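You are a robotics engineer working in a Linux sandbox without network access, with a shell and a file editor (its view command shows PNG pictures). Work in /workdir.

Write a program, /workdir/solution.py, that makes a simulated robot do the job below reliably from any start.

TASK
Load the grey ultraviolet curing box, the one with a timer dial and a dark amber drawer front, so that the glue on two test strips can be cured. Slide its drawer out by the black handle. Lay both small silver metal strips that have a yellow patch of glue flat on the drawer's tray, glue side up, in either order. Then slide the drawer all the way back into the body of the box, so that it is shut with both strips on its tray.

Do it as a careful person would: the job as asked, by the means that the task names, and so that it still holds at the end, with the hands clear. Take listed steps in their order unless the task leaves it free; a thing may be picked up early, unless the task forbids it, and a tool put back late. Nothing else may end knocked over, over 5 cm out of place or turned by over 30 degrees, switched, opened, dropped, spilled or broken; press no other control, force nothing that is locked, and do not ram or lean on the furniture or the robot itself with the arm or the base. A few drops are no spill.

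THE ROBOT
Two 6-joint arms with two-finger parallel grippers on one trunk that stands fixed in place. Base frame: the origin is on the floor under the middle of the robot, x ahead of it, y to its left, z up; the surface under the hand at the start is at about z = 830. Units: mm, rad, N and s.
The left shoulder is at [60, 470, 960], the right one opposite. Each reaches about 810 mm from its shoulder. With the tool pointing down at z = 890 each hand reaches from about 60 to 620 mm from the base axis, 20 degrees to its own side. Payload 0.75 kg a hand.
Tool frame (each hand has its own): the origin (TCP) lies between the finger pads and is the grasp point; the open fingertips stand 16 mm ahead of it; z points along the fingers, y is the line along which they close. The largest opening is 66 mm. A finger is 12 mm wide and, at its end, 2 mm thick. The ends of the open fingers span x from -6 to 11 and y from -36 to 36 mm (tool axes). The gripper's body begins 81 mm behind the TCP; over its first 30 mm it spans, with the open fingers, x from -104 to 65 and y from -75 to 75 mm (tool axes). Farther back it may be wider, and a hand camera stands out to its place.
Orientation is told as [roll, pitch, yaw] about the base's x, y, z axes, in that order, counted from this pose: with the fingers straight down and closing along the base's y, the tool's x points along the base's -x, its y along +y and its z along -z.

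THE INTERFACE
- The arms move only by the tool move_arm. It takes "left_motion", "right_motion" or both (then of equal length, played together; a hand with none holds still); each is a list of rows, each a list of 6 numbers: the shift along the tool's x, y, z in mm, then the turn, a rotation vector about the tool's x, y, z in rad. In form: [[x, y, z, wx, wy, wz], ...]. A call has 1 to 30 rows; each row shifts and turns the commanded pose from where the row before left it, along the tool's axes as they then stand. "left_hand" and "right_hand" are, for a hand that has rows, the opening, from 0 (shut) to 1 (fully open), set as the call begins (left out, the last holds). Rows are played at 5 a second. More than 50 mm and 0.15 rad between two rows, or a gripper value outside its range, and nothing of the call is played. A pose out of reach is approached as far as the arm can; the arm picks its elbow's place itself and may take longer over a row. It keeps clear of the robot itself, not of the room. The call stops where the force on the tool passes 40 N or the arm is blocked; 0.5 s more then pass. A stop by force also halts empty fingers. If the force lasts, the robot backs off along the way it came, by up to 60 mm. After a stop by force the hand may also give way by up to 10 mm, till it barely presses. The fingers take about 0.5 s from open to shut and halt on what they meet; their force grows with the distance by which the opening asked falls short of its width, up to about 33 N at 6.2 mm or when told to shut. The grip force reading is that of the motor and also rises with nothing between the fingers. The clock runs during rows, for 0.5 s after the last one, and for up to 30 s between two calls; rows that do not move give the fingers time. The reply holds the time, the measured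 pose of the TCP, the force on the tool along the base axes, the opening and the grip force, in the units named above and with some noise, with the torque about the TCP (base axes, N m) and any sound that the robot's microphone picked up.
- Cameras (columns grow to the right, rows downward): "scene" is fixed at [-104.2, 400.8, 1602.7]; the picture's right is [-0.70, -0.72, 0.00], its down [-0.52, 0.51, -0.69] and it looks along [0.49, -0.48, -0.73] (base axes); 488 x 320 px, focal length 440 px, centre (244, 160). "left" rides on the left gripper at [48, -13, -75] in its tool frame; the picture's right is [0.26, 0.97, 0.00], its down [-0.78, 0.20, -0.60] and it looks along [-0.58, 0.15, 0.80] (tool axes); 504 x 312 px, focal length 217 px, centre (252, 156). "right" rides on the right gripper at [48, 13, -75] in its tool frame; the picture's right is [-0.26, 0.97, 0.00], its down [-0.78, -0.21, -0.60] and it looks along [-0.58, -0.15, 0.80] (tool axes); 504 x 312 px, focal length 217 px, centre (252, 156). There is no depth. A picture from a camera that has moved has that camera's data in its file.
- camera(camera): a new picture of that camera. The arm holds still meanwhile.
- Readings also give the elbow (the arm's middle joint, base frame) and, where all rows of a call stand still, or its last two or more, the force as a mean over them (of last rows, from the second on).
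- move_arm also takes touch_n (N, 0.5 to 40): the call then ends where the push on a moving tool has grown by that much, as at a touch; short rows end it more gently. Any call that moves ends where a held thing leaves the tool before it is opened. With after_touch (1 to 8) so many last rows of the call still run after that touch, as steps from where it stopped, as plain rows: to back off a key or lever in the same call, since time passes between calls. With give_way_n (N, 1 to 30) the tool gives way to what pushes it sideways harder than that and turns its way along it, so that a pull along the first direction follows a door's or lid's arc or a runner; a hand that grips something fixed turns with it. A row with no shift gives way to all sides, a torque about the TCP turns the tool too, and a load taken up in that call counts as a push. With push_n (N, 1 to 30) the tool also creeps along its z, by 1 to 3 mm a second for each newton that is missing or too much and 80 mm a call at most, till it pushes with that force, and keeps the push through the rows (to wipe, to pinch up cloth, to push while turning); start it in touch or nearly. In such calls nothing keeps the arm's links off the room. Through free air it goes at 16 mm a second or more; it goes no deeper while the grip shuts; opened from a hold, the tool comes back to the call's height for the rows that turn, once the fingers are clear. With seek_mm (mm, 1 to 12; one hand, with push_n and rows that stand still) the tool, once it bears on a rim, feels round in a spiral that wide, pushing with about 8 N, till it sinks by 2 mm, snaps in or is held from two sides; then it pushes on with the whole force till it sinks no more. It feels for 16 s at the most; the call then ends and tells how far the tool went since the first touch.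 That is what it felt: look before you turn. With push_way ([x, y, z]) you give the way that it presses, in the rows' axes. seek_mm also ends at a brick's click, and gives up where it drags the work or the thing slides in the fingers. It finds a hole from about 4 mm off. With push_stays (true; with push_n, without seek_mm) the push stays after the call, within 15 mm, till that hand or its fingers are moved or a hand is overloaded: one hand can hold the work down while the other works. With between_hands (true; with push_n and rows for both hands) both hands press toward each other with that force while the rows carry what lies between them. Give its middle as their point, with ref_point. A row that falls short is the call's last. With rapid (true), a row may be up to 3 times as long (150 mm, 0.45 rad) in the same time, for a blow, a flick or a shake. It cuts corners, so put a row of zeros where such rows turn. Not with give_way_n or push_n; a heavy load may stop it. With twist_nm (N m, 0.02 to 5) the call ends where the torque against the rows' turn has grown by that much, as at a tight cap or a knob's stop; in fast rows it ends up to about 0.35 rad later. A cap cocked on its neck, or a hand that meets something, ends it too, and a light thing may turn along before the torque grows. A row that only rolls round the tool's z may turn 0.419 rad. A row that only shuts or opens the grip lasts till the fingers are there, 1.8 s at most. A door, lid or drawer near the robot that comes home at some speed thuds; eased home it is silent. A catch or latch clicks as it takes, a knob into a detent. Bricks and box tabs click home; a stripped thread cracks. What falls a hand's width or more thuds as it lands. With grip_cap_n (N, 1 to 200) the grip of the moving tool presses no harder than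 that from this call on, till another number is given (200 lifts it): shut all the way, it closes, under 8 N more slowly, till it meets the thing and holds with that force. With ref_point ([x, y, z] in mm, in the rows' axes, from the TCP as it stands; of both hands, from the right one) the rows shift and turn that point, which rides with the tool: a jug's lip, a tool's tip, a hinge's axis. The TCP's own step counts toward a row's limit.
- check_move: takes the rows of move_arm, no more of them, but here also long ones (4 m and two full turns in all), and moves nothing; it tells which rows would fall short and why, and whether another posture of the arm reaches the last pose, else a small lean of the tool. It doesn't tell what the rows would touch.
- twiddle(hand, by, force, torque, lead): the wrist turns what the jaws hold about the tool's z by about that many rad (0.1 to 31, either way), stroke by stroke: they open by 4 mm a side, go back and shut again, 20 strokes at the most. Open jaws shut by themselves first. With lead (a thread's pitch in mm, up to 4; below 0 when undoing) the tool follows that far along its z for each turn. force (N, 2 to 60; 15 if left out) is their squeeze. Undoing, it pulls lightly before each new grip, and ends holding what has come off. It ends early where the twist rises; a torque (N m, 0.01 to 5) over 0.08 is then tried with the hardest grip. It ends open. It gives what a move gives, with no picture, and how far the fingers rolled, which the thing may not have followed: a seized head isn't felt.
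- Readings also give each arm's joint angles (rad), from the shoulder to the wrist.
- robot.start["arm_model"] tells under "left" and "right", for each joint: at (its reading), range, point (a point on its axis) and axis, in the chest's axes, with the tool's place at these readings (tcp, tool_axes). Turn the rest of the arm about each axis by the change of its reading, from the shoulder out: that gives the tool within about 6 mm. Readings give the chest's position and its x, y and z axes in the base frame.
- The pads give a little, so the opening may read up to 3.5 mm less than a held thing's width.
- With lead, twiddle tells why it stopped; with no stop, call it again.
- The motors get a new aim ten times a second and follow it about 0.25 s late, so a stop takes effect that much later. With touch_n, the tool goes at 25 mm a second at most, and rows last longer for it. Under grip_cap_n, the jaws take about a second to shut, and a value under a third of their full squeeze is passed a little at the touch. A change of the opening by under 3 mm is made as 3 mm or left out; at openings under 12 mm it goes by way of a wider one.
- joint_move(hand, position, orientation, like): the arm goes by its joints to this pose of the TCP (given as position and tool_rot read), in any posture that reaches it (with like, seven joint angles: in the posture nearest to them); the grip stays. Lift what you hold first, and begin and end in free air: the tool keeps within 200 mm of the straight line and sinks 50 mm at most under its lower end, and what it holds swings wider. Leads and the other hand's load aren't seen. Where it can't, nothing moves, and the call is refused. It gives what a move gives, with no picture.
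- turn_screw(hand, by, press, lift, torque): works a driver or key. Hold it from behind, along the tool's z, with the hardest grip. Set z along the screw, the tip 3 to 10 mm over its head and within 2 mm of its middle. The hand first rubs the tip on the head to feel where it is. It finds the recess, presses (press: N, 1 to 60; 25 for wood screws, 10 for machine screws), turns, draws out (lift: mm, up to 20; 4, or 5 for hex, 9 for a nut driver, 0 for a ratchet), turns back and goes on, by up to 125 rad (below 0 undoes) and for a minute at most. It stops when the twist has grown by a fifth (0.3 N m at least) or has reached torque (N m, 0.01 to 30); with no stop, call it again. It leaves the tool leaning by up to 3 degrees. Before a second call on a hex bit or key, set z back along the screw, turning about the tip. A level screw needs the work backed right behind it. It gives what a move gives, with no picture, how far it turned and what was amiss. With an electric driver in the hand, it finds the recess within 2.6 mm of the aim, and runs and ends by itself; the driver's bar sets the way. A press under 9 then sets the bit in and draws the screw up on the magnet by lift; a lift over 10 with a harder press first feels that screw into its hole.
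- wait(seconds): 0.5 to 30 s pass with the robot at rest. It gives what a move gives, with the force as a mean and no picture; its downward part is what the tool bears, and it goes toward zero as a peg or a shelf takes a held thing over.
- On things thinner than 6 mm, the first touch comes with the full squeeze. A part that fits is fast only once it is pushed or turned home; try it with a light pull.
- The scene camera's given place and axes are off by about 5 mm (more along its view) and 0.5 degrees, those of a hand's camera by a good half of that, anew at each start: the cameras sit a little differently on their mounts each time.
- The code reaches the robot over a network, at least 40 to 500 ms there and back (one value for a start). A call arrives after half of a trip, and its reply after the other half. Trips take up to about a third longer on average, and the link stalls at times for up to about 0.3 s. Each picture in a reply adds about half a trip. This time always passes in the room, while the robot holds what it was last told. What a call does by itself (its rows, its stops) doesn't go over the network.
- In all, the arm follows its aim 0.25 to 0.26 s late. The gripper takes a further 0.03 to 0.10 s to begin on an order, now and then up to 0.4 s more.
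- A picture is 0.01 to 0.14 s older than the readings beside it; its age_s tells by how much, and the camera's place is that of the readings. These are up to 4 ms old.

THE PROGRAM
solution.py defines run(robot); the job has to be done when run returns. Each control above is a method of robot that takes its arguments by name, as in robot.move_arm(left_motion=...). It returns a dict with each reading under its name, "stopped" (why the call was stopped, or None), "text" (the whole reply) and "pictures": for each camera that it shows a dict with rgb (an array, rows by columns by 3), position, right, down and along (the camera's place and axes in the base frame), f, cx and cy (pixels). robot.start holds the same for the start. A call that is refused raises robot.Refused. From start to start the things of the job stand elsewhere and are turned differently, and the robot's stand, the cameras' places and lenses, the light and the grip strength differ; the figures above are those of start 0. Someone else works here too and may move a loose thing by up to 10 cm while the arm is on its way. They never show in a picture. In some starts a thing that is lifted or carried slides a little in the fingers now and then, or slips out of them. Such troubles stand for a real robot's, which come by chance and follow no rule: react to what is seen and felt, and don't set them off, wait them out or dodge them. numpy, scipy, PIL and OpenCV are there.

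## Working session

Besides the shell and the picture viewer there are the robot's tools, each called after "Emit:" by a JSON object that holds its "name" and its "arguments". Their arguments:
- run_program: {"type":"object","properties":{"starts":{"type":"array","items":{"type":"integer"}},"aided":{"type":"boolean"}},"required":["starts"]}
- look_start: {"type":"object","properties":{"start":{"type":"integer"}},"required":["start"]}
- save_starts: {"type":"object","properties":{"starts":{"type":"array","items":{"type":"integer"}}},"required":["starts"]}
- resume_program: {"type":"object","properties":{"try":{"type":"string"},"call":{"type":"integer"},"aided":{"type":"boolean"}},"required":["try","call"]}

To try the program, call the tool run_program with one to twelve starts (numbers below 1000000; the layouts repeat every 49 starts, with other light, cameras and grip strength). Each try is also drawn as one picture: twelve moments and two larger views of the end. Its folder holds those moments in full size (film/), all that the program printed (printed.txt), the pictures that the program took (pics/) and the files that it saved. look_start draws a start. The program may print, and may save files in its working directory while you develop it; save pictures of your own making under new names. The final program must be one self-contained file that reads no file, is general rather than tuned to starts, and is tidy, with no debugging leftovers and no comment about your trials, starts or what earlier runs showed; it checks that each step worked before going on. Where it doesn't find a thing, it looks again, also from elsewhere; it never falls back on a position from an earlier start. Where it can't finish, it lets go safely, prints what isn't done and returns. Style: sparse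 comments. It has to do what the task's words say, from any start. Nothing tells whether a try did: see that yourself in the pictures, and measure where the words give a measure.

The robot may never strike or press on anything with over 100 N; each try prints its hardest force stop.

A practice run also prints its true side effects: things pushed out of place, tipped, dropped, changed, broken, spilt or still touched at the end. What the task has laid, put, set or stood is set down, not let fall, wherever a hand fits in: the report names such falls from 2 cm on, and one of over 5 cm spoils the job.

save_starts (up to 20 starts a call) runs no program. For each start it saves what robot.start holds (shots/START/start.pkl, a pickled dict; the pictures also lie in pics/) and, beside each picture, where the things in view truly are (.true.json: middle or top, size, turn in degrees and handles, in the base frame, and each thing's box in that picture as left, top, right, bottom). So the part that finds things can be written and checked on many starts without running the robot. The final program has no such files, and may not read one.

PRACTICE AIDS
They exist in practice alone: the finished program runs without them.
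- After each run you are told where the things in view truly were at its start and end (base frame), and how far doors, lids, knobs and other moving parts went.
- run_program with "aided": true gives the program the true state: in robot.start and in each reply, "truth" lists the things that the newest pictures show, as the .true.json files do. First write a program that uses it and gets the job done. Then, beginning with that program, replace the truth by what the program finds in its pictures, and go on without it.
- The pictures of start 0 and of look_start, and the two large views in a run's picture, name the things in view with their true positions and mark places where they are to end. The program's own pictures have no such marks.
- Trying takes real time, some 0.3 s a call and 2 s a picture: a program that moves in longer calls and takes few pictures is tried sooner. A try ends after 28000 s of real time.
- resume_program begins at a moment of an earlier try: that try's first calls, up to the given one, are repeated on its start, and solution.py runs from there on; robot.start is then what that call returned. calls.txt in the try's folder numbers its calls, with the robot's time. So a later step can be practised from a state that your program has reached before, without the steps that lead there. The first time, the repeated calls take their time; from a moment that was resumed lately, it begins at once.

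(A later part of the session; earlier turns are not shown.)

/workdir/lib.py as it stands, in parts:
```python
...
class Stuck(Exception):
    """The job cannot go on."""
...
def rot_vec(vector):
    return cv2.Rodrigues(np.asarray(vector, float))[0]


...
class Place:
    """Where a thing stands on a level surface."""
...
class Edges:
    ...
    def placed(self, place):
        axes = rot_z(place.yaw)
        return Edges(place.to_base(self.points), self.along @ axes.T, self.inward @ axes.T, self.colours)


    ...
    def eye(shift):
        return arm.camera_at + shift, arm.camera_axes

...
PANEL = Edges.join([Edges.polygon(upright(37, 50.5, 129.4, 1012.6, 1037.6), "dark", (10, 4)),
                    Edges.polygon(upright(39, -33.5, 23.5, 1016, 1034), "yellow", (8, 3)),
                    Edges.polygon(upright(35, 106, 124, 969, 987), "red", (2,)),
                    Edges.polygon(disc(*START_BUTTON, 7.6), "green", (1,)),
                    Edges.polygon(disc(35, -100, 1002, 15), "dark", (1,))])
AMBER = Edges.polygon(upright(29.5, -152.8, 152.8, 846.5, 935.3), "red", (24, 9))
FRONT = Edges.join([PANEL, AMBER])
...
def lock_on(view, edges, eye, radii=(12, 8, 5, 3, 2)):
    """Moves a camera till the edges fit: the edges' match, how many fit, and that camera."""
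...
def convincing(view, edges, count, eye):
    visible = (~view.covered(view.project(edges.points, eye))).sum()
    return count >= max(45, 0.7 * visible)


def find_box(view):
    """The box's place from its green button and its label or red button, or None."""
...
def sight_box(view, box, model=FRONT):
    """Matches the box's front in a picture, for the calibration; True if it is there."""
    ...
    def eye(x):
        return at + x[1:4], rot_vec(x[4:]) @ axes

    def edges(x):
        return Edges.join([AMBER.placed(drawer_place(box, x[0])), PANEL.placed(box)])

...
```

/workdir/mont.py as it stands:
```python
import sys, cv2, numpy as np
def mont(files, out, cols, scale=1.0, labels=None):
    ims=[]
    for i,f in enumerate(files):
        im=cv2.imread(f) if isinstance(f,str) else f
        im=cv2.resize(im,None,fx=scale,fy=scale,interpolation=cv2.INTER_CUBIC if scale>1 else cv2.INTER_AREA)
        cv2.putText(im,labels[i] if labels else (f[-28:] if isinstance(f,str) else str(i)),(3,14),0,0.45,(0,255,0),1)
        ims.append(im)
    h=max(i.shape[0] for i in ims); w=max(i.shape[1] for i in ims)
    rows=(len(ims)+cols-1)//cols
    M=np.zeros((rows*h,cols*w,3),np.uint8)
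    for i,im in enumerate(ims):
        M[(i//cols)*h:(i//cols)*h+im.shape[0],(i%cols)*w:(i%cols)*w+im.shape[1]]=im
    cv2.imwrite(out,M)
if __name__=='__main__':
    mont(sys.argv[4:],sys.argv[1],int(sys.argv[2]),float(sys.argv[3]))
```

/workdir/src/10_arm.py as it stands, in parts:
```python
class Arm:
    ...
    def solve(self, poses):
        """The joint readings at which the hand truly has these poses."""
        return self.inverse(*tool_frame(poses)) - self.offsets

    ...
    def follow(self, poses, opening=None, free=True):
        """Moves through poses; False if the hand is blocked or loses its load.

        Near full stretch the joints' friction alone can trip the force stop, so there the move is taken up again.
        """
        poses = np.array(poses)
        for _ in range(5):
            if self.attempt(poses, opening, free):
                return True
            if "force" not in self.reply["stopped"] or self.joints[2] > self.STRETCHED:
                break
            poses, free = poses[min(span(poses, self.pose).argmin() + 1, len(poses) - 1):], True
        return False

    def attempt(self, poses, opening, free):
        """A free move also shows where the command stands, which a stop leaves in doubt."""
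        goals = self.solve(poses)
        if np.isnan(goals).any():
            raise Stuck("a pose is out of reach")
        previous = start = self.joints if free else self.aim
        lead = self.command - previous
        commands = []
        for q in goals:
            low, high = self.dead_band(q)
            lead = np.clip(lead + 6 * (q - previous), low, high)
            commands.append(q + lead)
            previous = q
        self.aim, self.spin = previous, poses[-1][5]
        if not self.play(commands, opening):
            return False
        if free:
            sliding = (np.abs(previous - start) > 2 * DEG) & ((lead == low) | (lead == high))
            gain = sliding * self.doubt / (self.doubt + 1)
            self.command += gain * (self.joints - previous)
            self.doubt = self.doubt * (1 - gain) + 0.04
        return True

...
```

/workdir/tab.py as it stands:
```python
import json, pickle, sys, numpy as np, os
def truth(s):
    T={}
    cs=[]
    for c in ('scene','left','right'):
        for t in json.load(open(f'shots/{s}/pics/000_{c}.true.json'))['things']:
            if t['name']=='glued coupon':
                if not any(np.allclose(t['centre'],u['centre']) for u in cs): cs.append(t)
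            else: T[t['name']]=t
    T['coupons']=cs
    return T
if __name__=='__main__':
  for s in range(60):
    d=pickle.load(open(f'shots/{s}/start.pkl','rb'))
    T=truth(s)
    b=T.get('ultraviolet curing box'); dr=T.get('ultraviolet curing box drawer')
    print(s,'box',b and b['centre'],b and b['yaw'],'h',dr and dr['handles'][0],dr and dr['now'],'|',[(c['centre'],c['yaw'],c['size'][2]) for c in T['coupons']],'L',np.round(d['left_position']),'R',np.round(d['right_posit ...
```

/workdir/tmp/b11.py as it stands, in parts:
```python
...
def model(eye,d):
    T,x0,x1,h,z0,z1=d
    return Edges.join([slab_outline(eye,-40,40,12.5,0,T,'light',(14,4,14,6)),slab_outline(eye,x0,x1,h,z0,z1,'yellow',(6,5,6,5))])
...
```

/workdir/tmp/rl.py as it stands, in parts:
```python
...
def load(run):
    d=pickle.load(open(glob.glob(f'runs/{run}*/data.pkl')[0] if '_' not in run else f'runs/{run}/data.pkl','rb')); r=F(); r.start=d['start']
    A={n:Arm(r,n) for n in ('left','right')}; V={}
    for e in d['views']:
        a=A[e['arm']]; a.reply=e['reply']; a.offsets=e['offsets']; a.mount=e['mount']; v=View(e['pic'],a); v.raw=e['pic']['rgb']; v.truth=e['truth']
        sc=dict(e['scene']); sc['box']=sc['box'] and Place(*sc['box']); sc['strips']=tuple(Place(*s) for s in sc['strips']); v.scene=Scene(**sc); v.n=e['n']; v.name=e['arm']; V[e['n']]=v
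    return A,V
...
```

```bash
cd /workdir && cat src/30_box.py src/40_strip.py src/50_room.py
```

```text
def upright(x, y0, y1, z0, z1):
    return [(x, y0, z0), (x, y1, z0), (x, y1, z1), (x, y0, z1)]


def disc(x, y, z, radius):
    return [(x, y + 1.08 * radius * np.cos(a), z + 1.08 * radius * np.sin(a)) for a in np.arange(8) * np.pi / 4]


START_BUTTON = (34.5, 50.0, 978.0)
POWER_BUTTON = (35.0, 115.0, 978.0)
LABEL = (39.0, -5.0, 1025.0)
PANEL = Edges.join([Edges.polygon(upright(37, 50.5, 129.4, 1012.6, 1037.6), "dark", (10, 4)),
                    Edges.polygon(upright(39, -33.5, 23.5, 1016, 1034), "yellow", (8, 3)),
                    Edges.polygon(upright(35, 106, 124, 969, 987), "red", (2,)),
                    Edges.polygon(disc(*START_BUTTON, 7.6), "green", (1,)),
                    Edges.polygon(disc(35, -100, 1002, 15), "dark", (1,))])
AMBER = Edges.polygon(upright(29.5, -152.8, 152.8, 846.5, 935.3), "red", (24, 9))
FRONT = Edges.join([PANEL, AMBER])

# Spreads: an arm's joint offsets, their change between postures, and its camera's mount.
OFFSET_SPREAD = np.array([0.4, 0.6, 0.6, 2.5, 2.5, 2.5]) * DEG
PLAY_SPREAD = np.array([0.15, 0.15, 0.15, 0.5, 0.5, 0.5]) * DEG
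MOUNT_SPREAD = np.array([0.7, 0.7, 1.5, 0.3 * DEG, 0.3 * DEG, 0.3 * DEG])
PIXEL_SPREAD = 0.8


def lock_on(view, edges, eye, radii=(12, 8, 5, 3, 2)):
    """Moves a camera till the edges fit: the edges' match, how many fit, and that camera."""
    def moved(x):
        return eye[0] + x[:3], rot_vec(x[3:]) @ eye[1]

    x = np.zeros(6)
    for radius in radii:
        match = view.match(edges, moved(x), radius)
        prior = radius / 4 / np.array([10, 10, 10, 0.06, 0.06, 0.06])
        x = robust_fit(lambda v: np.r_[view.misfit(edges.points, match, moved(v)), v * prior], x, radius / 4)
    found, hits, normals = match
    good = np.abs(view.misfit(edges.points, match, moved(x))) < 1
    found[found] = good
    return (found, hits[good], normals[good]), int(good.sum()), moved(x)


def convincing(view, edges, count, eye):
    visible = (~view.covered(view.project(edges.points, eye))).sum()
    return count >= max(45, 0.7 * visible)


def find_box(view):
    """The box's place from its green button and its label or red button, or None."""
    eye = view.camera()
    marks = {colour: [b.mean(0) for b in view.blobs(colour, level)[:8]]
             for colour, level in (("green", 0.12), ("yellow", 0.15), ("red", 0.3))}
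    guesses = []
    for green in marks["green"]:
        for colour, point in (("yellow", LABEL), ("red", POWER_BUTTON)):
            for other in marks[colour]:
                def residuals(x):
                    points = Place(x[0], x[1], 0, x[2]).to_base([START_BUTTON, point])
                    miss = view.project(points, (eye[0], rot_vec(x[3:]) @ eye[1])) - [green, other]
                    return np.r_[miss.ravel() / 1.5, x[2] / 0.2, x[3:] / 0.05]

                ahead = eye[0] + 350 * (eye[1] @ np.r_[(green - view.centre) / view.focal, 1])
                fit = least_squares(residuals, np.r_[ahead[:2], 0, 0, 0, 0], x_scale="jac", max_nfev=30)
                if fit.cost < 12:
                    guesses.append((fit.cost, fit.x))
    for _, x in sorted(guesses, key=lambda g: g[0])[:6]:
        box = Place(x[0], x[1], 0, x[2])
        edges = FRONT.placed(box)
        match, count, locked = lock_on(view, edges, (eye[0], rot_vec(x[3:]) @ eye[1]), (20, 14, 9, 5, 3, 2))
        if count >= 70 and convincing(view, edges, count, locked):
            view.panel = FRONT.points, match
            return box
    return None


def sight_box(view, box, model=FRONT):
    """Matches the box's front in a picture, for the calibration; True if it is there."""
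    edges = model.placed(box)
    at, axes = view.camera()
    for tilt in np.vstack([np.zeros(3), np.eye(3), -np.eye(3)]) * 0.06:
        match, count, locked = lock_on(view, edges, (at, rot_vec(tilt) @ axes))
        if convincing(view, edges, count, locked):
            view.panel = model.points, match
            return True
    return False


def calibrate(box, arms, views):
    """Fits the box's place and both arms' errors to all sightings of the box."""
    views = [v for v in views if v.panel]

    def unpack(x):
        return Place(x[0], x[1], 0, x[2]), x[3:27].reshape(2, 2, 6), x[27:].reshape(-1, 6)

    def residuals(x):
        place, errors, plays = unpack(x)
        parts = [(plays / PLAY_SPREAD).ravel()]
        for arm, (offsets, mount) in zip(arms, errors):
            parts += [offsets / OFFSET_SPREAD, (mount - np.r_[arm.outline_shift, 0, 0, 0]) / MOUNT_SPREAD]
        for view, play in zip(views, plays):
            offsets, mount = errors[arms.index(view.arm)]
            points, match = view.panel
            parts.append(view.misfit(place.to_base(points), match, view.camera(offsets + play, mount)) / PIXEL_SPREAD)
        return np.concatenate(parts)

    start = np.concatenate([[box.x, box.y, box.yaw]] + [np.r_[a.offsets, a.mount] for a in arms]
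                           + [v.play for v in views])
    box, errors, plays = unpack(least_squares(residuals, start, x_scale="jac", max_nfev=10).x)
    for arm, (offsets, mount) in zip(arms, errors):
        arm.offsets, arm.mount = offsets, mount
    for view, play in zip(views, plays):
        view.play = play
    return box


def drawer_place(box, opening):
    return Place(*box.to_base([-opening, 0, 0]), box.yaw)


def drawer_opening(view, box, expected):
    """How far the drawer stands out, from its amber front; None if that is not seen."""
    at, axes = view.camera()

    def eye(x):
        return at + x[1:4], rot_vec(x[4:]) @ axes

    def edges(x):
        return Edges.join([AMBER.placed(drawer_place(box, x[0])), PANEL.placed(box)])

    x = np.zeros(7)
    x[0] = max(np.arange(max(expected - 90, -9), min(expected + 90, TRAVEL + 12), 3),
               key=lambda d: view.contrast(AMBER.placed(drawer_place(box, d)), (at, axes), 4, 0.25))
    for radius in (8, 5, 3, 2):
        match = view.match(edges(x), eye(x), radius)
        prior = radius / 2 * np.r_[0, np.full(3, 0.5), np.full(3, 1 / (0.4 * DEG))]
        x = robust_fit(lambda v: np.r_[view.misfit(edges(v).points, match, eye(v)), v * prior], x, radius / 4)
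    good = match[0].copy()
    good[good] = np.abs(view.misfit(edges(x).points, match, eye(x))) < 1.5
    return x[0] if good[:len(AMBER.points)].sum() >= 12 else None


# A strip's own x runs along it, toward the glue.
STRIP_CORNERS = np.array([(x, y, 0.0) for x in (-40, 40) for y in (-12.5, 12.5)])
STRIP_THICKNESS = 3.5
GLUE = np.array([20.3, 0.0, 6.5])
GOOD_FIT = 0.6


def slab_outline(eye, x0, x1, half, z0, z1, colour, counts):
    """The outline of a flat block: its lower edge on the sides that face the eye, else its upper."""
    corners = np.array([(x0, -half, 0), (x1, -half, 0), (x1, half, 0), (x0, half, 0)])
    facing = (eye[1] < -half, eye[0] > x1, eye[1] > half, eye[0] < x0)
    parts = []
    for a, b, near, count in zip(corners, np.roll(corners, -1, 0), facing, counts):
        lift = np.array([0, 0, z0 if near else z1])
        parts.append(Edges.line(a + lift, b + lift, corners.mean(0) + lift, colour, count))
    return Edges.join(parts)


def strip_edges(eye, shade, glue_top=7.8):
    """The outlines of the bare half and of the glue, for an eye in the strip's own axes."""
    return Edges.join([slab_outline(eye, -40, 3, 12.5, 1.5, 3.1, shade, (9, 0, 9, 6)),
                       slab_outline(eye, 4.9, 35.7, 11.5, 4.2, glue_top, "yellow", (6, 5, 6, 5))])


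def patches(view, colour, threshold, z, widths, lengths):
    """The middles of coloured patches that would be of this size if they lay at this height."""
    eye = view.camera()
    for blob in view.blobs(colour, threshold, least=8):
        points = view.on_level(blob, z, eye)
        if not np.isnan(points).any():
            width, length = np.sqrt(12 * np.linalg.eigvalsh(np.cov(points[:, :2].T)).clip(0))
            if widths[0] < width < widths[1] and lengths[0] < length < lengths[1]:
                yield points.mean(0)


def glue_patches(view, level):
    return list(patches(view, "glue", 0.075, level + GLUE[2], (11, 42), (20, 62)))


def fit_strip(view, guess, shade, radii):
    """Fits a strip's outline from a guess: its place and how well its edges fit, from 0 to 1."""
    eye = view.camera()
    own_eye = guess.to_own(eye[0])
    thin, thick = (strip_edges(own_eye, shade, top) for top in (6.7, 8.9))

    def points(x):
        return Place(*x[:4]).to_base(thin.points + x[4] * (thick.points - thin.points))

    start = x = np.array([guess.x, guess.y, guess.z, guess.yaw, 0.5])
    for radius in radii:
        match = view.match(replace(thin.placed(Place(*x[:4])), points=points(x)), eye, radius, least=0.02)
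        prior = radius / 4 / np.array([8, 8, 1.0, 0.15, 0.3])
        x = robust_fit(lambda v: np.r_[view.misfit(points(v), match, eye), (v - start) * prior], x, radius / 4)
    good = match[0].copy()
    good[good] = np.abs(view.misfit(points(x), match, eye)) < 1.3
    seen = ~view.covered(view.project(points(x), eye))
    bare, glue = seen & (thin.colours == shade), seen & (thin.colours != shade)
    if bare.sum() < 14 or glue.sum() < 13 or abs(x[2] - guess.z) > 10:
        return Place(*x[:4]), 0.0
    return Place(*x[:4]), min(good[bare].mean(), good[glue].mean())


def strip_at(view, patch, level):
    """The strip whose glue is at this point, and how well it fits. The tray may be lighter than it."""
    eye = view.camera()
    guesses = []
    for yaw, shade in itertools.product(np.arange(0, 360, 8) * DEG, ("light", "dark")[:1 + (level > BENCH_Z)]):
        place = Place(*(patch - GLUE[0] * heading(yaw))[:2], level, yaw)
        edges = strip_edges(place.to_own(eye[0]), shade).placed(place)
        guesses.append((view.contrast(edges, eye, 3.5, 0.08), place, shade))
    picked = []
    for _, place, shade in sorted(guesses, key=lambda g: -g[0]):
        if len(picked) < 4 and all(abs(wrap(place.yaw - p.yaw)) > 0.4 or s != shade for p, s in picked):
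            picked.append((place, shade))
    radii = np.maximum(np.round(np.array([6, 3, 1.5]) * view.focal / np.linalg.norm(patch - eye[0])), 2)
    return max((fit_strip(view, place, shade, radii) for place, shade in picked), key=lambda fit: fit[1])


@dataclass
class Block:
    """An obstacle in a place's own axes, with the room to leave round it. Supports may be touched."""
    place: Place
    low: tuple
    high: tuple
    margin: float = 6.0
    support: bool = False

    def distance(self, points):
        own = self.place.to_own(points)
        x, y, z = (np.maximum(self.low[i] - own[..., i], own[..., i] - self.high[i]) for i in range(3))
        outside = np.sqrt(np.maximum(x, 0) ** 2 + np.maximum(y, 0) ** 2 + np.maximum(z, 0) ** 2)
        return outside + np.minimum(np.maximum(np.maximum(x, y), z), 0)


ANALYSER_BUTTON_Z = 906.0
BENCH = Block(Place(0, 0, 0, 0), (-2000, -2000, 0), (2000, 2000, BENCH_Z), 4, True)


def box_blocks(box, opening):
    drawer = drawer_place(box, opening)
    return [Block(box, (38, -160, 0), (340, 160, 1060)),
            Block(box, (21, -118, 984), (40, -82, 1020), 8),
            Block(box, (31, 36, 964), (40, 128, 992), 8),
            Block(drawer, (29, -154, 0), (37, 154, 936), 4),
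            Block(drawer, (-5, -55, 884), (30, 55, 896)),
            Block(drawer, (37, -145, 0), (300, 145, TRAY_Z), 5, True)]


def analyser_blocks(button):
    """The white instrument beside the box, from its red button."""
    return [Block(button, (-45, -150, 0), (315, 50, 905), 9),
            Block(button, (35, -138, 0), (315, 38, 985), 9),
            Block(button, (62, -100, 0), (88, 0, 1020), 9)]


def strip_block(strip):
    return Block(strip, (-40, -12.5, -5), (40, 12.5, 10), 1)


def in_sight(blocks, eye, points):
    """Whether nothing stands between an eye and each point."""
    rays = points[:, None] + np.linspace(0.02, 1, 70)[:, None] * (eye - points)[:, None]
    return np.all([(block.distance(rays) > 0).all(1) for block in blocks if block.high[2] > 20], 0)


def hand_spheres(opening):
    """The hand's shape as rows of x, y, z and radius, in tool axes."""
    finger = [(-1, 1, 16, 1), (8, 1, 16, 1), (-4, 3, 4, 1), (11, 3, 4, 1), (-9, 4, -10, 2), (14, 8, -10, 2),
              (-16, 8, -32, 5), (20, 6, -32, 5), (14, 24, -32, 5), (-25, 8, -57, 6), (-25, 38, -60, 6),
              (30, 8, -52, 6), (28, 38, -55, 6)]
    fingers = [(x, side * (opening / 2 + y), z, r) for x, y, z, r in finger for side in (-1, 1)]
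    rail = [*itertools.product((-32, 32), range(-75, 76, 15), [-81], [3]),
            *itertools.product((-32, 32), (-75, 75), (-96, -111), [3]),
            *itertools.product((-11, 11), (-75, 75), [-81], [3])]
    cameras = [*itertools.product((-106, -70), (-23, 0, 23), (-74, -120), [5]),
               *itertools.product([66], (-30, -10, 10, 30), (-79, -105), [4])]
    return np.array([*fingers, *rail, *cameras, (0, 0, -135, 50), (0, 0, -168, 48), (0, 0, -200, 52)], float)


class Room:
    """The obstacles round an arm whose hand has a given opening and, maybe, a load."""

    def __init__(self, arm, blocks, opening, load=None):
        self.arm, self.blocks, self.loaded = arm, blocks, load is not None
        self.spheres = hand_spheres(opening)
        if self.loaded:
            self.spheres = np.vstack([self.spheres, np.c_[load, np.full(len(load), 3)]])

    def gaps(self, poses):
        """The room left at each pose: beside things and joint limits, and over supports."""
        q = self.arm.solve(poses)
        beside = 1.5 * self.arm.ease(q) / DEG
        over = np.zeros(len(q))
        near = beside > -15
        elbow, wrist, tcp, axes = self.arm.links(q[near] + self.arm.offsets)
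        forearm = wrist[:, None] + np.linspace(0.12, 0.8, 6)[:, None] * (elbow - wrist)[:, None]
        points = np.concatenate([tcp[:, None] + self.spheres[:, :3] @ np.swapaxes(axes, 1, 2), forearm], 1)
        radii = np.r_[self.spheres[:, 3], np.full(6, 46)]
        over[near] = np.inf
        for block in self.blocks:
            gaps = over if block.support else beside
            gaps[near] = np.minimum(gaps[near], (block.distance(points) - radii).min(1) - block.margin)
        return beside, over

    def clearance(self, poses):
        return np.minimum(*self.gaps(np.array(poses)))

    def detours(self, start, goal):
        """Poses to go by: high ones for an empty hand, low ones of the same tilt for a loaded hand."""
        random = np.random.default_rng(0)
        poses = start + random.uniform(-0.1, 1.1, (500, 1)).clip(0, 1) * (goal - start)
        poses[:, [0, 1, 3]] += random.normal(size=(500, 3)) * random.uniform(0, 1, (500, 1)) * [110, 110, 0.9]
        if self.loaded:
            poses[:, 2] = random.choice([start[2], goal[2]], 500)
        else:
            poses[:, 2] += random.uniform(0, 200, 500)
            poses[::2, 4] = random.uniform(0, 55, 250) * DEG
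        return poses

    def route(self, start, goal):
        """The corners of a free way between two poses, or None."""
        ends = self.clearance([start, goal]).clip(-12, 0) - 1

        def roomy(poses):
            need = np.minimum(ends[0] + 0.12 * span(poses, start), ends[1] + 0.12 * span(poses, goal))
            return self.clearance(poses) >= need.clip(max=1 if self.loaded else 14)

        def passable(a, b):
            poses = np.vstack([a, between(a, b, 14)])
            return np.abs(np.diff(self.arm.solve(poses), axis=0)).max() < 0.3 and roomy(poses).all()

        if passable(start, goal):
            return [goal]
        vias = self.detours(start, goal)
        vias = sorted(vias[roomy(vias)], key=lambda v: span(start, v) + span(v, goal))
        firsts, lasts = [], []
        for via in vias[:60] + vias[60::3]:
            first, last = passable(start, via), passable(via, goal)
            if first and last:
                return [via, goal]
            firsts += [via] * bool(first)
            lasts += [via] * bool(last)
        pairs = sorted(itertools.product(firsts, lasts), key=lambda p: span(start, p[0]) + span(*p) + span(p[1], goal))
        return next(([a, b, goal] for a, b in pairs[:60] + pairs[60:1200:10] if passable(a, b)), None)

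    def viewpoints(self, points, distance, earlier):
        """Poses from which the hand's camera sees these points, best first; unlike the earlier ones."""
        target = points.mean(0)
        turns = np.array([0, 25, -25, 50, -50, 80, -80, 110]) * DEG
        poses = np.array([np.r_[target, self.arm.bearing(target) + turn, tilt * DEG, 0]
                          for turn in turns for tilt in (0, 15, 30, 45)])
        rays = tool_frame(poses)[1] @ (TIP - self.arm.camera_at)
        rays /= np.linalg.norm(rays, axis=1, keepdims=True)
        scored = []
        for reach in (1.0, 1.35, 1.8):
            moved = poses - np.c_[reach * distance * rays, np.zeros((len(poses), 3))]
            for pose, ray, gap in zip(moved, rays, self.clearance(moved)):
                if gap > 8:
                    tcp, axes = tool_frame(pose)
                    eye = tcp + axes @ self.arm.camera_at, axes @ self.arm.camera_axes
                    seen = ~self.arm.open_view.covered(self.arm.open_view.project(points, eye))
                    likeness = sum(np.exp(-np.sum((ray - other) ** 2) / 0.12) for other in earlier)
                    scored.append((100 * (seen & in_sight(self.blocks, eye[0], points)).mean() - 50 * likeness - 15 * reach
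                                   - 8 * pose[4] - 0.015 * span(pose, self.arm.pose), pose, ray))
        return [entry[1:] for entry in sorted(scored, key=lambda entry: -entry[0])]
```

```bash
cd /workdir && cat src/60_plan.py src/65_scene.py; ls runs | tail -20
```

```text
TILTS = np.array([0, 12, 22, 30, 36, 42, 46, 50]) * DEG
HOVER = 50.0
PINCH_OPENING = 46.0
RELEASE_OPENING = 37.0
STRIP_OUTLINE = np.array([(x, y, 0.0) for x in np.linspace(-43, 43, 5) for y in (-12.5, 12.5)])


@dataclass
class Move:
    """A strip's way to a target, pinched and carried or pressed and dragged. At both poses the fingertips touch."""
    strip: Place
    target: Place
    start: np.ndarray
    end: np.ndarray
    dragged: bool = False
    way: list = None

    def find_way(self, arm, blocks):
        """Plans the carry, just clear of the surfaces so that a slip is no fall."""
        tcp, axes = tool_frame(self.start)
        room = Room(arm, blocks, 25, (self.strip.to_base(STRIP_OUTLINE) - tcp) @ axes)
        first, last = (raised(pose, 12 if on_tray(place) else 17)
                       for pose, place in ((self.start, self.strip), (self.end, self.target)))
        corners = room.route(first, last)
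        self.way = corners and [first, *corners]
        return self.way

    def suits(self, strip):
        return self.strip.distance(strip) < 12 and abs(wrap(strip.yaw - self.strip.yaw)) < 8 * DEG

    def start_for(self, strip):
        """The start for a newer sighting of the strip."""
        turn = 0 if self.dragged else wrap(strip.yaw - self.strip.yaw)
        return np.r_[strip.to_base(self.strip.to_own(self.start[:3])), self.start[3:] + [turn, 0, 0]]


def on_tray(strip):
    return strip.z > (BENCH_Z + TRAY_Z) / 2


def pinch_poses(arm, places):
    """The poses that pinch strips by the edges of their bare half, by place, direction and tilt."""
    x, y, z, yaw = np.array([astuple(place) for place in places]).T[..., None, None]
    reverse = np.array([[0], [1]])
    bearing = arm.bearing((x, y))
    azimuth = bearing + wrap(yaw + np.pi * reverse - bearing)
    along = np.where(reverse, -21 - 6 * np.sin(TILTS), -20 + 6 * np.sin(TILTS))
    return np.stack(np.broadcast_arrays(x + along * np.cos(yaw), y + along * np.sin(yaw),
                                        z + TIP_HALF * np.sin(TILTS), azimuth, TILTS, 0), -1)


def touch_scores(arm, blocks, poses, opening, turn_limit=155 * DEG):
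    """How roomy it is to come down to each pose; minus infinity where that cannot be."""
    flat = poses.reshape(-1, 6)
    room = Room(arm, blocks, opening)
    turn = np.abs(flat[:, 3] - arm.bearing(flat.T))
    scores = np.where(turn < turn_limit, 20.0, -1)
    for stage in (raised(flat, 7), backed_off(flat, HOVER), raised(flat, 18)):
        left = scores >= 0
        beside, over = room.gaps(stage[left])
        scores[left] = np.where(over >= 0, np.minimum(scores[left], beside), -1)
    scores = np.where(scores >= 0, scores, -np.inf) - 4 * flat[:, 4] - 12 * np.maximum(turn - 80 * DEG, 0)
    return scores.reshape(poses.shape[:-1])


class Spots:
    """Places for a strip, with the poses that pinch it there and their scores."""

    def __init__(self, arm, blocks, places, *limits):
        self.places, self.poses = places, pinch_poses(arm, places)
        self.scores = touch_scores(arm, blocks, self.poses, *limits)

    def best(self):
        return self.scores.max((1, 2))

    def keep(self, wanted, bonus):
        """Adds a bonus to each place and drops the unwanted and the unusable ones."""
        self.scores = self.scores + bonus[:, None, None]
        kept = wanted & np.isfinite(self.best())
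        self.places = list(itertools.compress(self.places, kept))
        self.poses, self.scores = self.poses[kept], self.scores[kept]


def tray_room(drawer, strip):
    """How far a strip keeps inside the rim of the tray."""
    corners = drawer.to_own(strip.to_base(STRIP_CORNERS))
    return min(corners[:, 0].min() - 38, 235 - corners[:, 0].max(), 140 - np.abs(corners[:, 1]).max())


def apart(places, others):
    """The distances between the middle lines of strips."""
    a, b = (np.array([p.to_base([(x, 0, 0) for x in (-38, -13, 13, 38)])[:, :2].T for p in group], np.float32)
            for group in (places, others))
    return np.sqrt(((a[:, None, :, :, None] - b[None, :, :, None]) ** 2).sum(2).min((2, 3)))


def tray_spots(arm, blocks, drawer, laid):
    """The better places on the tray; the first strip leaves room for the second."""
    places = [Place(*drawer.to_base([x, y, TRAY_Z]), drawer.yaw + yaw * DEG + back)
              for x in range(90, 186, 8) for y in (-88, -82, -76, -70, -62, -52, -40, -25)
              for yaw in range(10, 121, 10) for back in (0, np.pi)]
    spots = Spots(arm, blocks + [strip_block(strip) for strip in laid], places, RELEASE_OPENING, 80 * DEG)
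    room = np.array([tray_room(drawer, place) for place in places])
    spots.keep(room > 10, np.interp(room, (10, 25, 32, 55), (0, 30, 37, 41)))
    if spots.places:
        gaps = apart(spots.places, laid or spots.places)
        pairs = np.interp(gaps, (36, 43, 50), (0, 14, 19), left=-np.inf)
        spots.keep(True, pairs.min(1) if laid else (pairs + spots.best()).max(1))
        spots.scores[spots.scores < spots.scores.max(initial=0) - 22] = -np.inf
    return spots


def lies_free(blocks, places):
    """Whether strips at these places would keep clear of all things."""
    edges = np.array([place.to_base(STRIP_OUTLINE + [0, 0, 3]) for place in places])
    return np.all([block.distance(edges).min(1) > 16 for block in blocks if block is not BENCH], 0)


def carries(arm, blocks, strip, spots):
    """Ways to carry a strip to the spots that have a free path, best first."""
    grasps = Spots(arm, blocks, [strip], PINCH_OPENING)
    ways = np.array([strip.distance(place) for place in spots.places])
    turns = np.abs(grasps.poses - spots.poses)[..., 3]
    total = grasps.scores + spots.scores - 0.02 * ways[:, None, None] - 2 * turns
    for _ in range(8):
        if not np.isfinite(total).any():
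            return
        spot, reverse, tilt = np.unravel_index(total.argmax(), total.shape)
        move = Move(strip, spots.places[spot], grasps.poses[0, reverse, tilt], spots.poses[spot, reverse, tilt])
        if move.find_way(arm, blocks):
            yield move
        total[spot] = -np.inf
        total[:, reverse, tilt] -= 6


def restage(arm, blocks, open_blocks, box, strip, tray):
    """A carry to a place on the bench from which the strip can go to the tray, or None."""
    places = [Place(*box.to_base([x, -y, BENCH_Z]), box.yaw + yaw * DEG)
              for x in range(-130, -9, 30) for y in range(210, 331, 30) for yaw in range(0, 360, 15)]
    spots = Spots(arm, open_blocks, places, PINCH_OPENING)
    onward = spots.scores + tray.scores.max(0, initial=-np.inf)
    spots.keep(lies_free(open_blocks, places), 1.5 * onward.max((1, 2)))
    return next((move for move in carries(arm, blocks, strip, spots)
                 if next(carries(arm, open_blocks, move.target, tray), None)), None)


def drag(arm, blocks, box, strip):
    """A drag with shut fingertips to where the strip can be pinched, or None."""
    steps = [length * heading(angle * DEG) for length in (40, 70, 100, 140, 190) for angle in range(0, 360, 15)]
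    targets = [strip.moved(step) for step in steps]
    pinches = Spots(arm, blocks, targets, PINCH_OPENING).best()
    own = box.to_own([target.origin for target in targets])
    worth = (np.where(np.isfinite(pinches), 30 + 1.5 * pinches, 0) - 0.06 * np.linalg.norm(steps, axis=1)
             - 0.05 * np.hypot(own[:, 0] + 80, own[:, 1] + 270))

    presses = np.array([strip.pose(x, 0, STRIP_THICKNESS + TIP_HALF * np.sin(tilt), 0, tilt)
                        for x in (-22, -14) for tilt in [*TILTS[1:], 54 * DEG] for _ in range(37)])
    presses[:, 3] = arm.bearing(strip.origin) + np.resize(np.linspace(-90, 90, 37) * DEG, len(presses))
    scores = touch_scores(arm, blocks, presses, 0) - 0.5 * strip.to_own(presses[:, :3])[:, 0]
    kept = np.argsort(-scores)[:min(60, np.isfinite(scores).sum())]
    presses, scores = presses[kept], scores[kept]
    moves = []
    for i in np.argsort(-worth) if len(presses) else ():
        way = np.outer(np.linspace(0.2, 1, 9), steps[i])
        if own[i, 0] > -150 and lies_free(blocks, [strip.moved(step) for step in way]).all():
            along = touch_scores(arm, blocks, presses[:, None] + np.c_[way, np.zeros((9, 3))], 0).min(1)
            k = np.argmax(scores + along)
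            if np.isfinite(along[k]):
                move = Move(strip, targets[i], presses[k], shifted(presses[k], steps[i]), dragged=True)
                moves.append((worth[i] + scores[k] + along[k], move))
        if len(moves) == 6:
            break
    return max(moves, key=lambda entry: entry[0])[1] if moves else None


@dataclass
class Scene:
    """What the pictures have shown so far."""
    box: Place = None
    opening: float = 0.0
    buttons: tuple = ()
    surveyed: bool = False
    strips: tuple = ()
    hints: tuple = ()

    @property
    def drawer(self):
        return drawer_place(self.box, self.opening)

    def slid(self, opening):
        """The scene with the drawer, and what lies on it, at another opening."""
        shift = (self.opening - opening) * heading(self.box.yaw)
        return replace(self, opening=opening,
                       strips=tuple(strip.moved(shift) if on_tray(strip) else strip for strip in self.strips))

    def fixtures(self):
        """The obstacles but for the strips. Room that has not been looked at counts as taken."""
        if not self.box:
            return [BENCH, replace(BENCH, low=(440, -2000, 0), high=(2000, 2000, 1060), support=False)]
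        blocks = [BENCH, *box_blocks(self.box, self.opening), Block(self.box, (-210, -2000, 0), (600, -680, 1120)),
                  Block(self.box, (-210, 280, 0), (600, 2000, 900))]
        if self.buttons:
            return blocks + analyser_blocks(Place(*np.median(self.buttons, 0)[:2], 0, self.box.yaw))
        return blocks if self.surveyed else blocks + [Block(self.box, (-50, -900, 0), (400, -330, 1020))]

    def blocks(self, without=None):
        return self.fixtures() + [strip_block(strip) for strip in self.strips if strip is not without]

    def stowed(self, strip):
        return on_tray(strip) and tray_room(drawer_place(self.box, self.opening), strip) > 2

    def forget(self, strip):
        self.strips = tuple(other for other in self.strips if other is not strip)

    def notice_analyser(self, view):
        eye = view.camera()
        ring = np.array([24 * heading(angle) for angle in np.arange(12) * np.pi / 6])
        for point in patches(view, "red", 0.25, ANALYSER_BUTTON_Z, (8, 35), (10, 45)):
            around = view.sample(view.rgb.min(2), view.project(point + ring, eye), outside=0)
            if (np.median(around) > 1.2 * np.median(view.rgb) and np.linalg.norm(point - eye[0]) < 520
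                    and self.box.to_own(point)[1] < -250 and in_sight(box_blocks(self.box, 0), eye[0], point[None])):
                self.buttons += (point,)

    def notice_strips(self, view):
        """Gives the strips that a picture shows well; other patches of glue become hints."""
        eye, seen = view.camera()[0], []
        for level in (BENCH_Z, TRAY_Z):
            for patch in glue_patches(view, level):
                x, y, _ = self.box.to_own(patch)
                low, high, side = (-215, 380, 560) if level == BENCH_Z else (40 - self.opening, 30, 140)
                if not (low < x < high and abs(y) < side and in_sight(self.fixtures(), eye, patch[None])):
                    continue
                distance = np.linalg.norm(eye - patch)
                close = view.arm and distance < 340 and eye[2] - level > 0.35 * distance
                strip, quality = strip_at(view, patch, level) if close else (None, 0)
                if quality >= GOOD_FIT:
                    seen.append(replace(strip, z=level))
                else:
                    self.hints += (patch,)
        for strip in seen[:2]:
            older = [other for other in self.strips if not any(other is new for new in seen)]
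            nearest = min(older, key=strip.distance, default=None)
            if nearest and (len(self.strips) == 2 or strip.distance(nearest) < 30):
                self.forget(nearest)
            self.strips += (strip,)
        return seen[:2]

    def next_hint(self, checked):
        """The patch nearest the handle that is neither a known strip's nor has been looked at."""
        known = checked + [strip.to_base(GLUE) for strip in self.strips]
        self.hints = tuple(hint for hint in self.hints if all(np.linalg.norm(hint - point) > 35 for point in known))
        return min(self.hints, key=lambda hint: np.linalg.norm(hint - self.box.origin), default=None)
007_start0
007_start13
007_start27
007_start35
007_start4
007_start9
008_start5
009_start5
010_start5
011_start15
012_start15
013_start15
014_start5
015_start48
015_start5
016_start48
017_start4
017_start48
017_start5
017_start6
```

```bash
cd /workdir && cp -r src tmp/src_ctx3 && cat tmp/rl.py && python - <<'EOF'
import re
def sub(path, a, b, n=1):
    s = open(path).read()
    assert s.count(a) >= 1, (path, a)
    open(path, 'w').write(s.replace(a, b) if n == 0 else s.replace(a, b, n))

# arm: an unreachable pose is a failed move
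sub('src/10_arm.py', '''        """Moves through poses; False if the hand is blocked or loses its load.

        Near full stretch the joints' friction alone can trip the force stop, so there the move is taken up again.
        """
        poses = np.array(poses)
        for _ in range(5):
''', '''        """Moves through poses; False if one is out of reach, the hand is blocked or it loses its load.

        Near full stretch the joints' friction alone can trip the force stop, so there the move is taken up again.
        """
        poses = np.array(poses)
        if np.isnan(self.solve(poses)).any():
            return False
        for _ in range(5):
''')
sub('src/10_arm.py', '''        goals = self.solve(poses)
        if np.isnan(goals).any():
            raise Stuck("a pose is out of reach")
        previous''', '''        previous''')
sub('src/10_arm.py', "        for q in goals:\n", "        for q in self.solve(poses):\n")

# box: model for any opening, placing without calibrating
sub('src/30_box.py', '''def find_box(view):
''', '''def find_box(view, model):
''')
sub('src/30_box.py', '''        edges = FRONT.placed(box)
        match, count, locked = lock_on(view, edges, (eye[0], rot_vec(x[3:]) @ eye[1]), (20, 14, 9, 5, 3, 2))
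        if count >= 70 and convincing(view, edges, count, locked):
            view.panel = FRONT.points, match''', '''        edges = model.placed(box)
        match, count, locked = lock_on(view, edges, (eye[0], rot_vec(x[3:]) @ eye[1]), (20, 14, 9, 5, 3, 2))
        if count >= len(edges.points) / 2 and convincing(view, edges, count, locked):
            view.panel = model.points, match''')
sub('src/30_box.py', "def sight_box(view, box, model=FRONT):", "def sight_box(view, box, model):")
sub('src/30_box.py', '''    """Fits the box's place and both arms' errors to all sightings of the box."""
    views = [v for v in views if v.panel]

    def unpack(x):
        return Place(x[0], x[1], 0, x[2]), x[3:27].reshape(2, 2, 6), x[27:].reshape(-1, 6)
''', '''    """Fits the box's place and the errors of these arms to all sightings of the box."""
    views = [v for v in views if v.panel]

    def unpack(x):
        errors, plays = np.split(x[3:], [12 * len(arms)])
        return Place(x[0], x[1], 0, x[2]), errors.reshape(-1, 2, 6), plays.reshape(-1, 6)
''')
sub('src/30_box.py', '''            offsets, mount = errors[arms.index(view.arm)]
''', '''            offsets, mount = errors[arms.index(view.arm)] if arms else (view.arm.offsets, view.arm.mount)
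''')
EOF
python - <<'EOF'
import sys; sys.path.insert(0,'/workdir')
EOF
cd /workdir && ./build.sh exp/dev.py && python -c "
import lib; print(len(lib.PANEL.points), len(lib.AMBER.points))"; cat runs/016_start48/log.txt | cut -c1-200
```

```text
import sys,pickle,time,glob; sys.path.insert(0,'.')
from lib import *
from mont import mont
import tab
np.set_printoptions(precision=1,suppress=True,linewidth=190)
class F: pass
def load(run):
    d=pickle.load(open(glob.glob(f'runs/{run}*/data.pkl')[0] if '_' not in run else f'runs/{run}/data.pkl','rb')); r=F(); r.start=d['start']
    A={n:Arm(r,n) for n in ('left','right')}; V={}
    for e in d['views']:
        a=A[e['arm']]; a.reply=e['reply']; a.offsets=e['offsets']; a.mount=e['mount']; v=View(e['pic'],a); v.raw=e['pic']['rgb']; v.truth=e['truth']
        sc=dict(e['scene']); sc['box']=sc['box'] and Place(*sc['box']); sc['strips']=tuple(Place(*s) for s in sc['strips']); v.scene=Scene(**sc); v.n=e['n']; v.name=e['arm']; V[e['n']]=v
    return A,V
def show(v,pts=(),eye=None,raw=False):
    im=(v.raw[...,::-1] if raw else np.clip(255*(v.rgb[...,::-1]/255.)**.7,0,255)).astype(np.uint8).copy()
    for P,c in pts:
        for u in v.project(np.asarray(P,float),eye):
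            if np.abs(u).max()<2000: cv2.circle(im,tuple(np.round(u).astype(int).tolist()),1,c,-1)
    return im
if __name__=='__main__':
    A,V=load(sys.argv[1]); ns=[int(a) for a in sys.argv[2:]] or list(V)
    mont([show(V[n]) for n in ns],'tmp/m.png',2 if len(ns)<5 else 3 if len(ns)<10 else 4,1 if len(ns)<10 else .7,[f'{n} {V[n].name}' for n in ns])
74 66
 pic 3 left [258 149 1079 -20 60 0]
 pic 5 left [284 191 1000 -21 48 0]
 pic 8 right [208 -53 1029 19 40 0]
 pic 10 right [279 33 948 44 40 0]
 pic 12 right [253 -5 949 72 25 0]
box (411 142 0 -2) [True, True, True, True, True] [ 0.2 -0.4  0.  -1.7 -2.   0.4] [ 0.7 -0.6 -0.2 -2.2  1.8  3.8]
 pic 14 right [229 -182 1011 -12 35 0]
  seen 3 [] hints 0 
  seen 5 [] hints 1 
  seen 8 [] hints 3 
  seen 10 [] hints 4 
  seen 12 [] hints 4 
   fit (381 -117 824 38) 1.00 d334
  seen 14 ['(381 -117 830 38)'] hints 4 [([379.0, -111.0, 834.0], 39.0), ([675.0, -103.0, 835.0], -42.0)]
analyser [array([   3. , -446.8,  906. ])]
 inspect [ 671.2 -126.5  836.5]
 pic 16 right [569 -122 901 4 29 0]
   fit (679 -109 830 -45) 1.00 d242
  seen 16 ['(679 -109 830 -45)'] hints 2 [([379.0, -111.0, 834.0], 39.0), ([675.0, -103.0, 835.0], -42.0)]
SHIFT 17 drag (679 -109 830 -45) -> (496 -158 830 -45) [664 -93 836 25 36 0] [480 -142 836 25 36 0] 0
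 pic 18 right [636 -106 869 25 35 0]
   fit (674 -107 835 -45) 0.00 d167
  seen 18 [] hints 3 [([379.0, -111.0, 834.0], 39.0), ([675.0, -103.0, 835.0], -42.0)]
 inspect [ 679.4 -108.5  830. ]
  grip 20 right 66.0 65.8
 pic 21 right [577 -212 1004 55 15 0]
   fit (672 -103 833 -43) 1.00 d326
  seen 21 ['(672 -103 830 -43)'] hints 3 [([379.0, -111.0, 834.0], 39.0), ([675.0, -103.0, 835.0], -42.0)]
  STOP 24 stopped in row 3 (right hand): the force on the tool passed its limit at 40 N (the readings are from after the stop); the commanded pose is now the measured one
  touch 24 aim 12 [ 0.3  0.2 11.6] [19.0, 12.0, 2.0]
  grip 30 right 46.0 45.5
 pic 31 right [445 -150 887 25 36 0]
   fit (497 -147 832 -30) 1.00 d187
  seen 31 ['(497 -147 830 -30)'] hints 0 [([379.0, -111.0, 834.0], 39.0), ([496.0, -143.0, 835.0], -28.0)]
  grip 33 right 66.0 65.5
  grip 36 left 0 9.4
  grip 38 left 40.0 39.6
PULL 39 199.0 199.6
  grip 41 left 66.0 65.5
 pic 42 left [153 183 1000 -17 32 0]
 drawer 198.4 [200.0]
SHIFT 44 carry (381 -117 830 38) -> (371 73 862 38) [367 -128 832 38 22 0] [357 62 864 38 22 0] 3
 pic 45 right [350 -138 876 38 22 0]
   fit (378 -114 831 37) 1.00 d171
  seen 45 ['(378 -114 830 37)'] hints 0 [([379.0, -111.0, 834.0], 39.0), ([496.0, -143.0, 835.0], -28.0)]
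  touch 54 aim 2 [ 0.2 -1.1  5.1] [-3.0, -4.3, 17.0]
  grip 55 right 0 23.9
  touch 64 aim 4 [3.  0.4 5.2] [3.8, 7.8, 10.9]
  grip 65 right 37.0 36.8
  grip 67 right 46.0 46.0
 pic 68 right [343 48 915 38 22 0]
   fit (378 75 862 36) 0.92 d181
  seen 68 ['(378 75 862 36)'] hints 0 [([378.0, 77.0, 866.0], 38.0), ([496.0, -143.0, 835.0], -28.0)]
SHIFT 70 carry (497 -147 830 -30) -> (325 105 862 -122) [477 -136 832 150 22 0] [337 125 864 58 22 0] 4
 pic 71 right [494 -145 877 149 22 0]
   fit (489 -143 834 -28) 0.82 d122
  seen 71 ['(489 -143 830 -28)'] hints 0 [([378.0, 77.0, 866.0], 38.0), ([496.0, -143.0, 835.0], -28.0)]
  touch 75 aim 4 [0.5 1.4 7.7] [19.0, 9.3, 16.2]
  grip 76 right 0 23.9
  STOP 82 stopped in row 3 (right hand): the force on the tool passed its limit at 40 N (the readings are from after the stop); the commanded pose is now the measured one
  touch 82 aim 14 [-0.5  0.5 14. ] [-12.0, -25.4, -5.5]
  grip 83 right 37.0 37.0
  STOP 84 stopped in row 6 (right hand): the force on the tool passed its limit at 40 N (the readings are from after the stop); the commanded pose is now the measured one
  grip 85 right 46.0 46.0
 pic 86 right [331 121 906 58 22 0]
   fit (325 105 862 -121) 0.92 d113
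   fit (378 74 861 37) 0.81 d153
  seen 86 ['(325 105 862 -121)', '(378 74 862 37)'] hints 0 [([378.0, 77.0, 866.0], 38.0), ([327.0, 106.0, 867.0], -121.0)]
  grip 88 right 66.0 66.0
  grip 92 left 0 7.6
  grip 94 left 40.0 40.0
PULL 95 0 0.0
  grip 97 left 66.0 66.0
 pic 98 left [351 174 1000 -16 32 0]
 drawer 2.1 [0.0]
```

```bash
cd /workdir && python tmp/rl.py 016_start48 42 98 86 68
```

```text
(no output)
```

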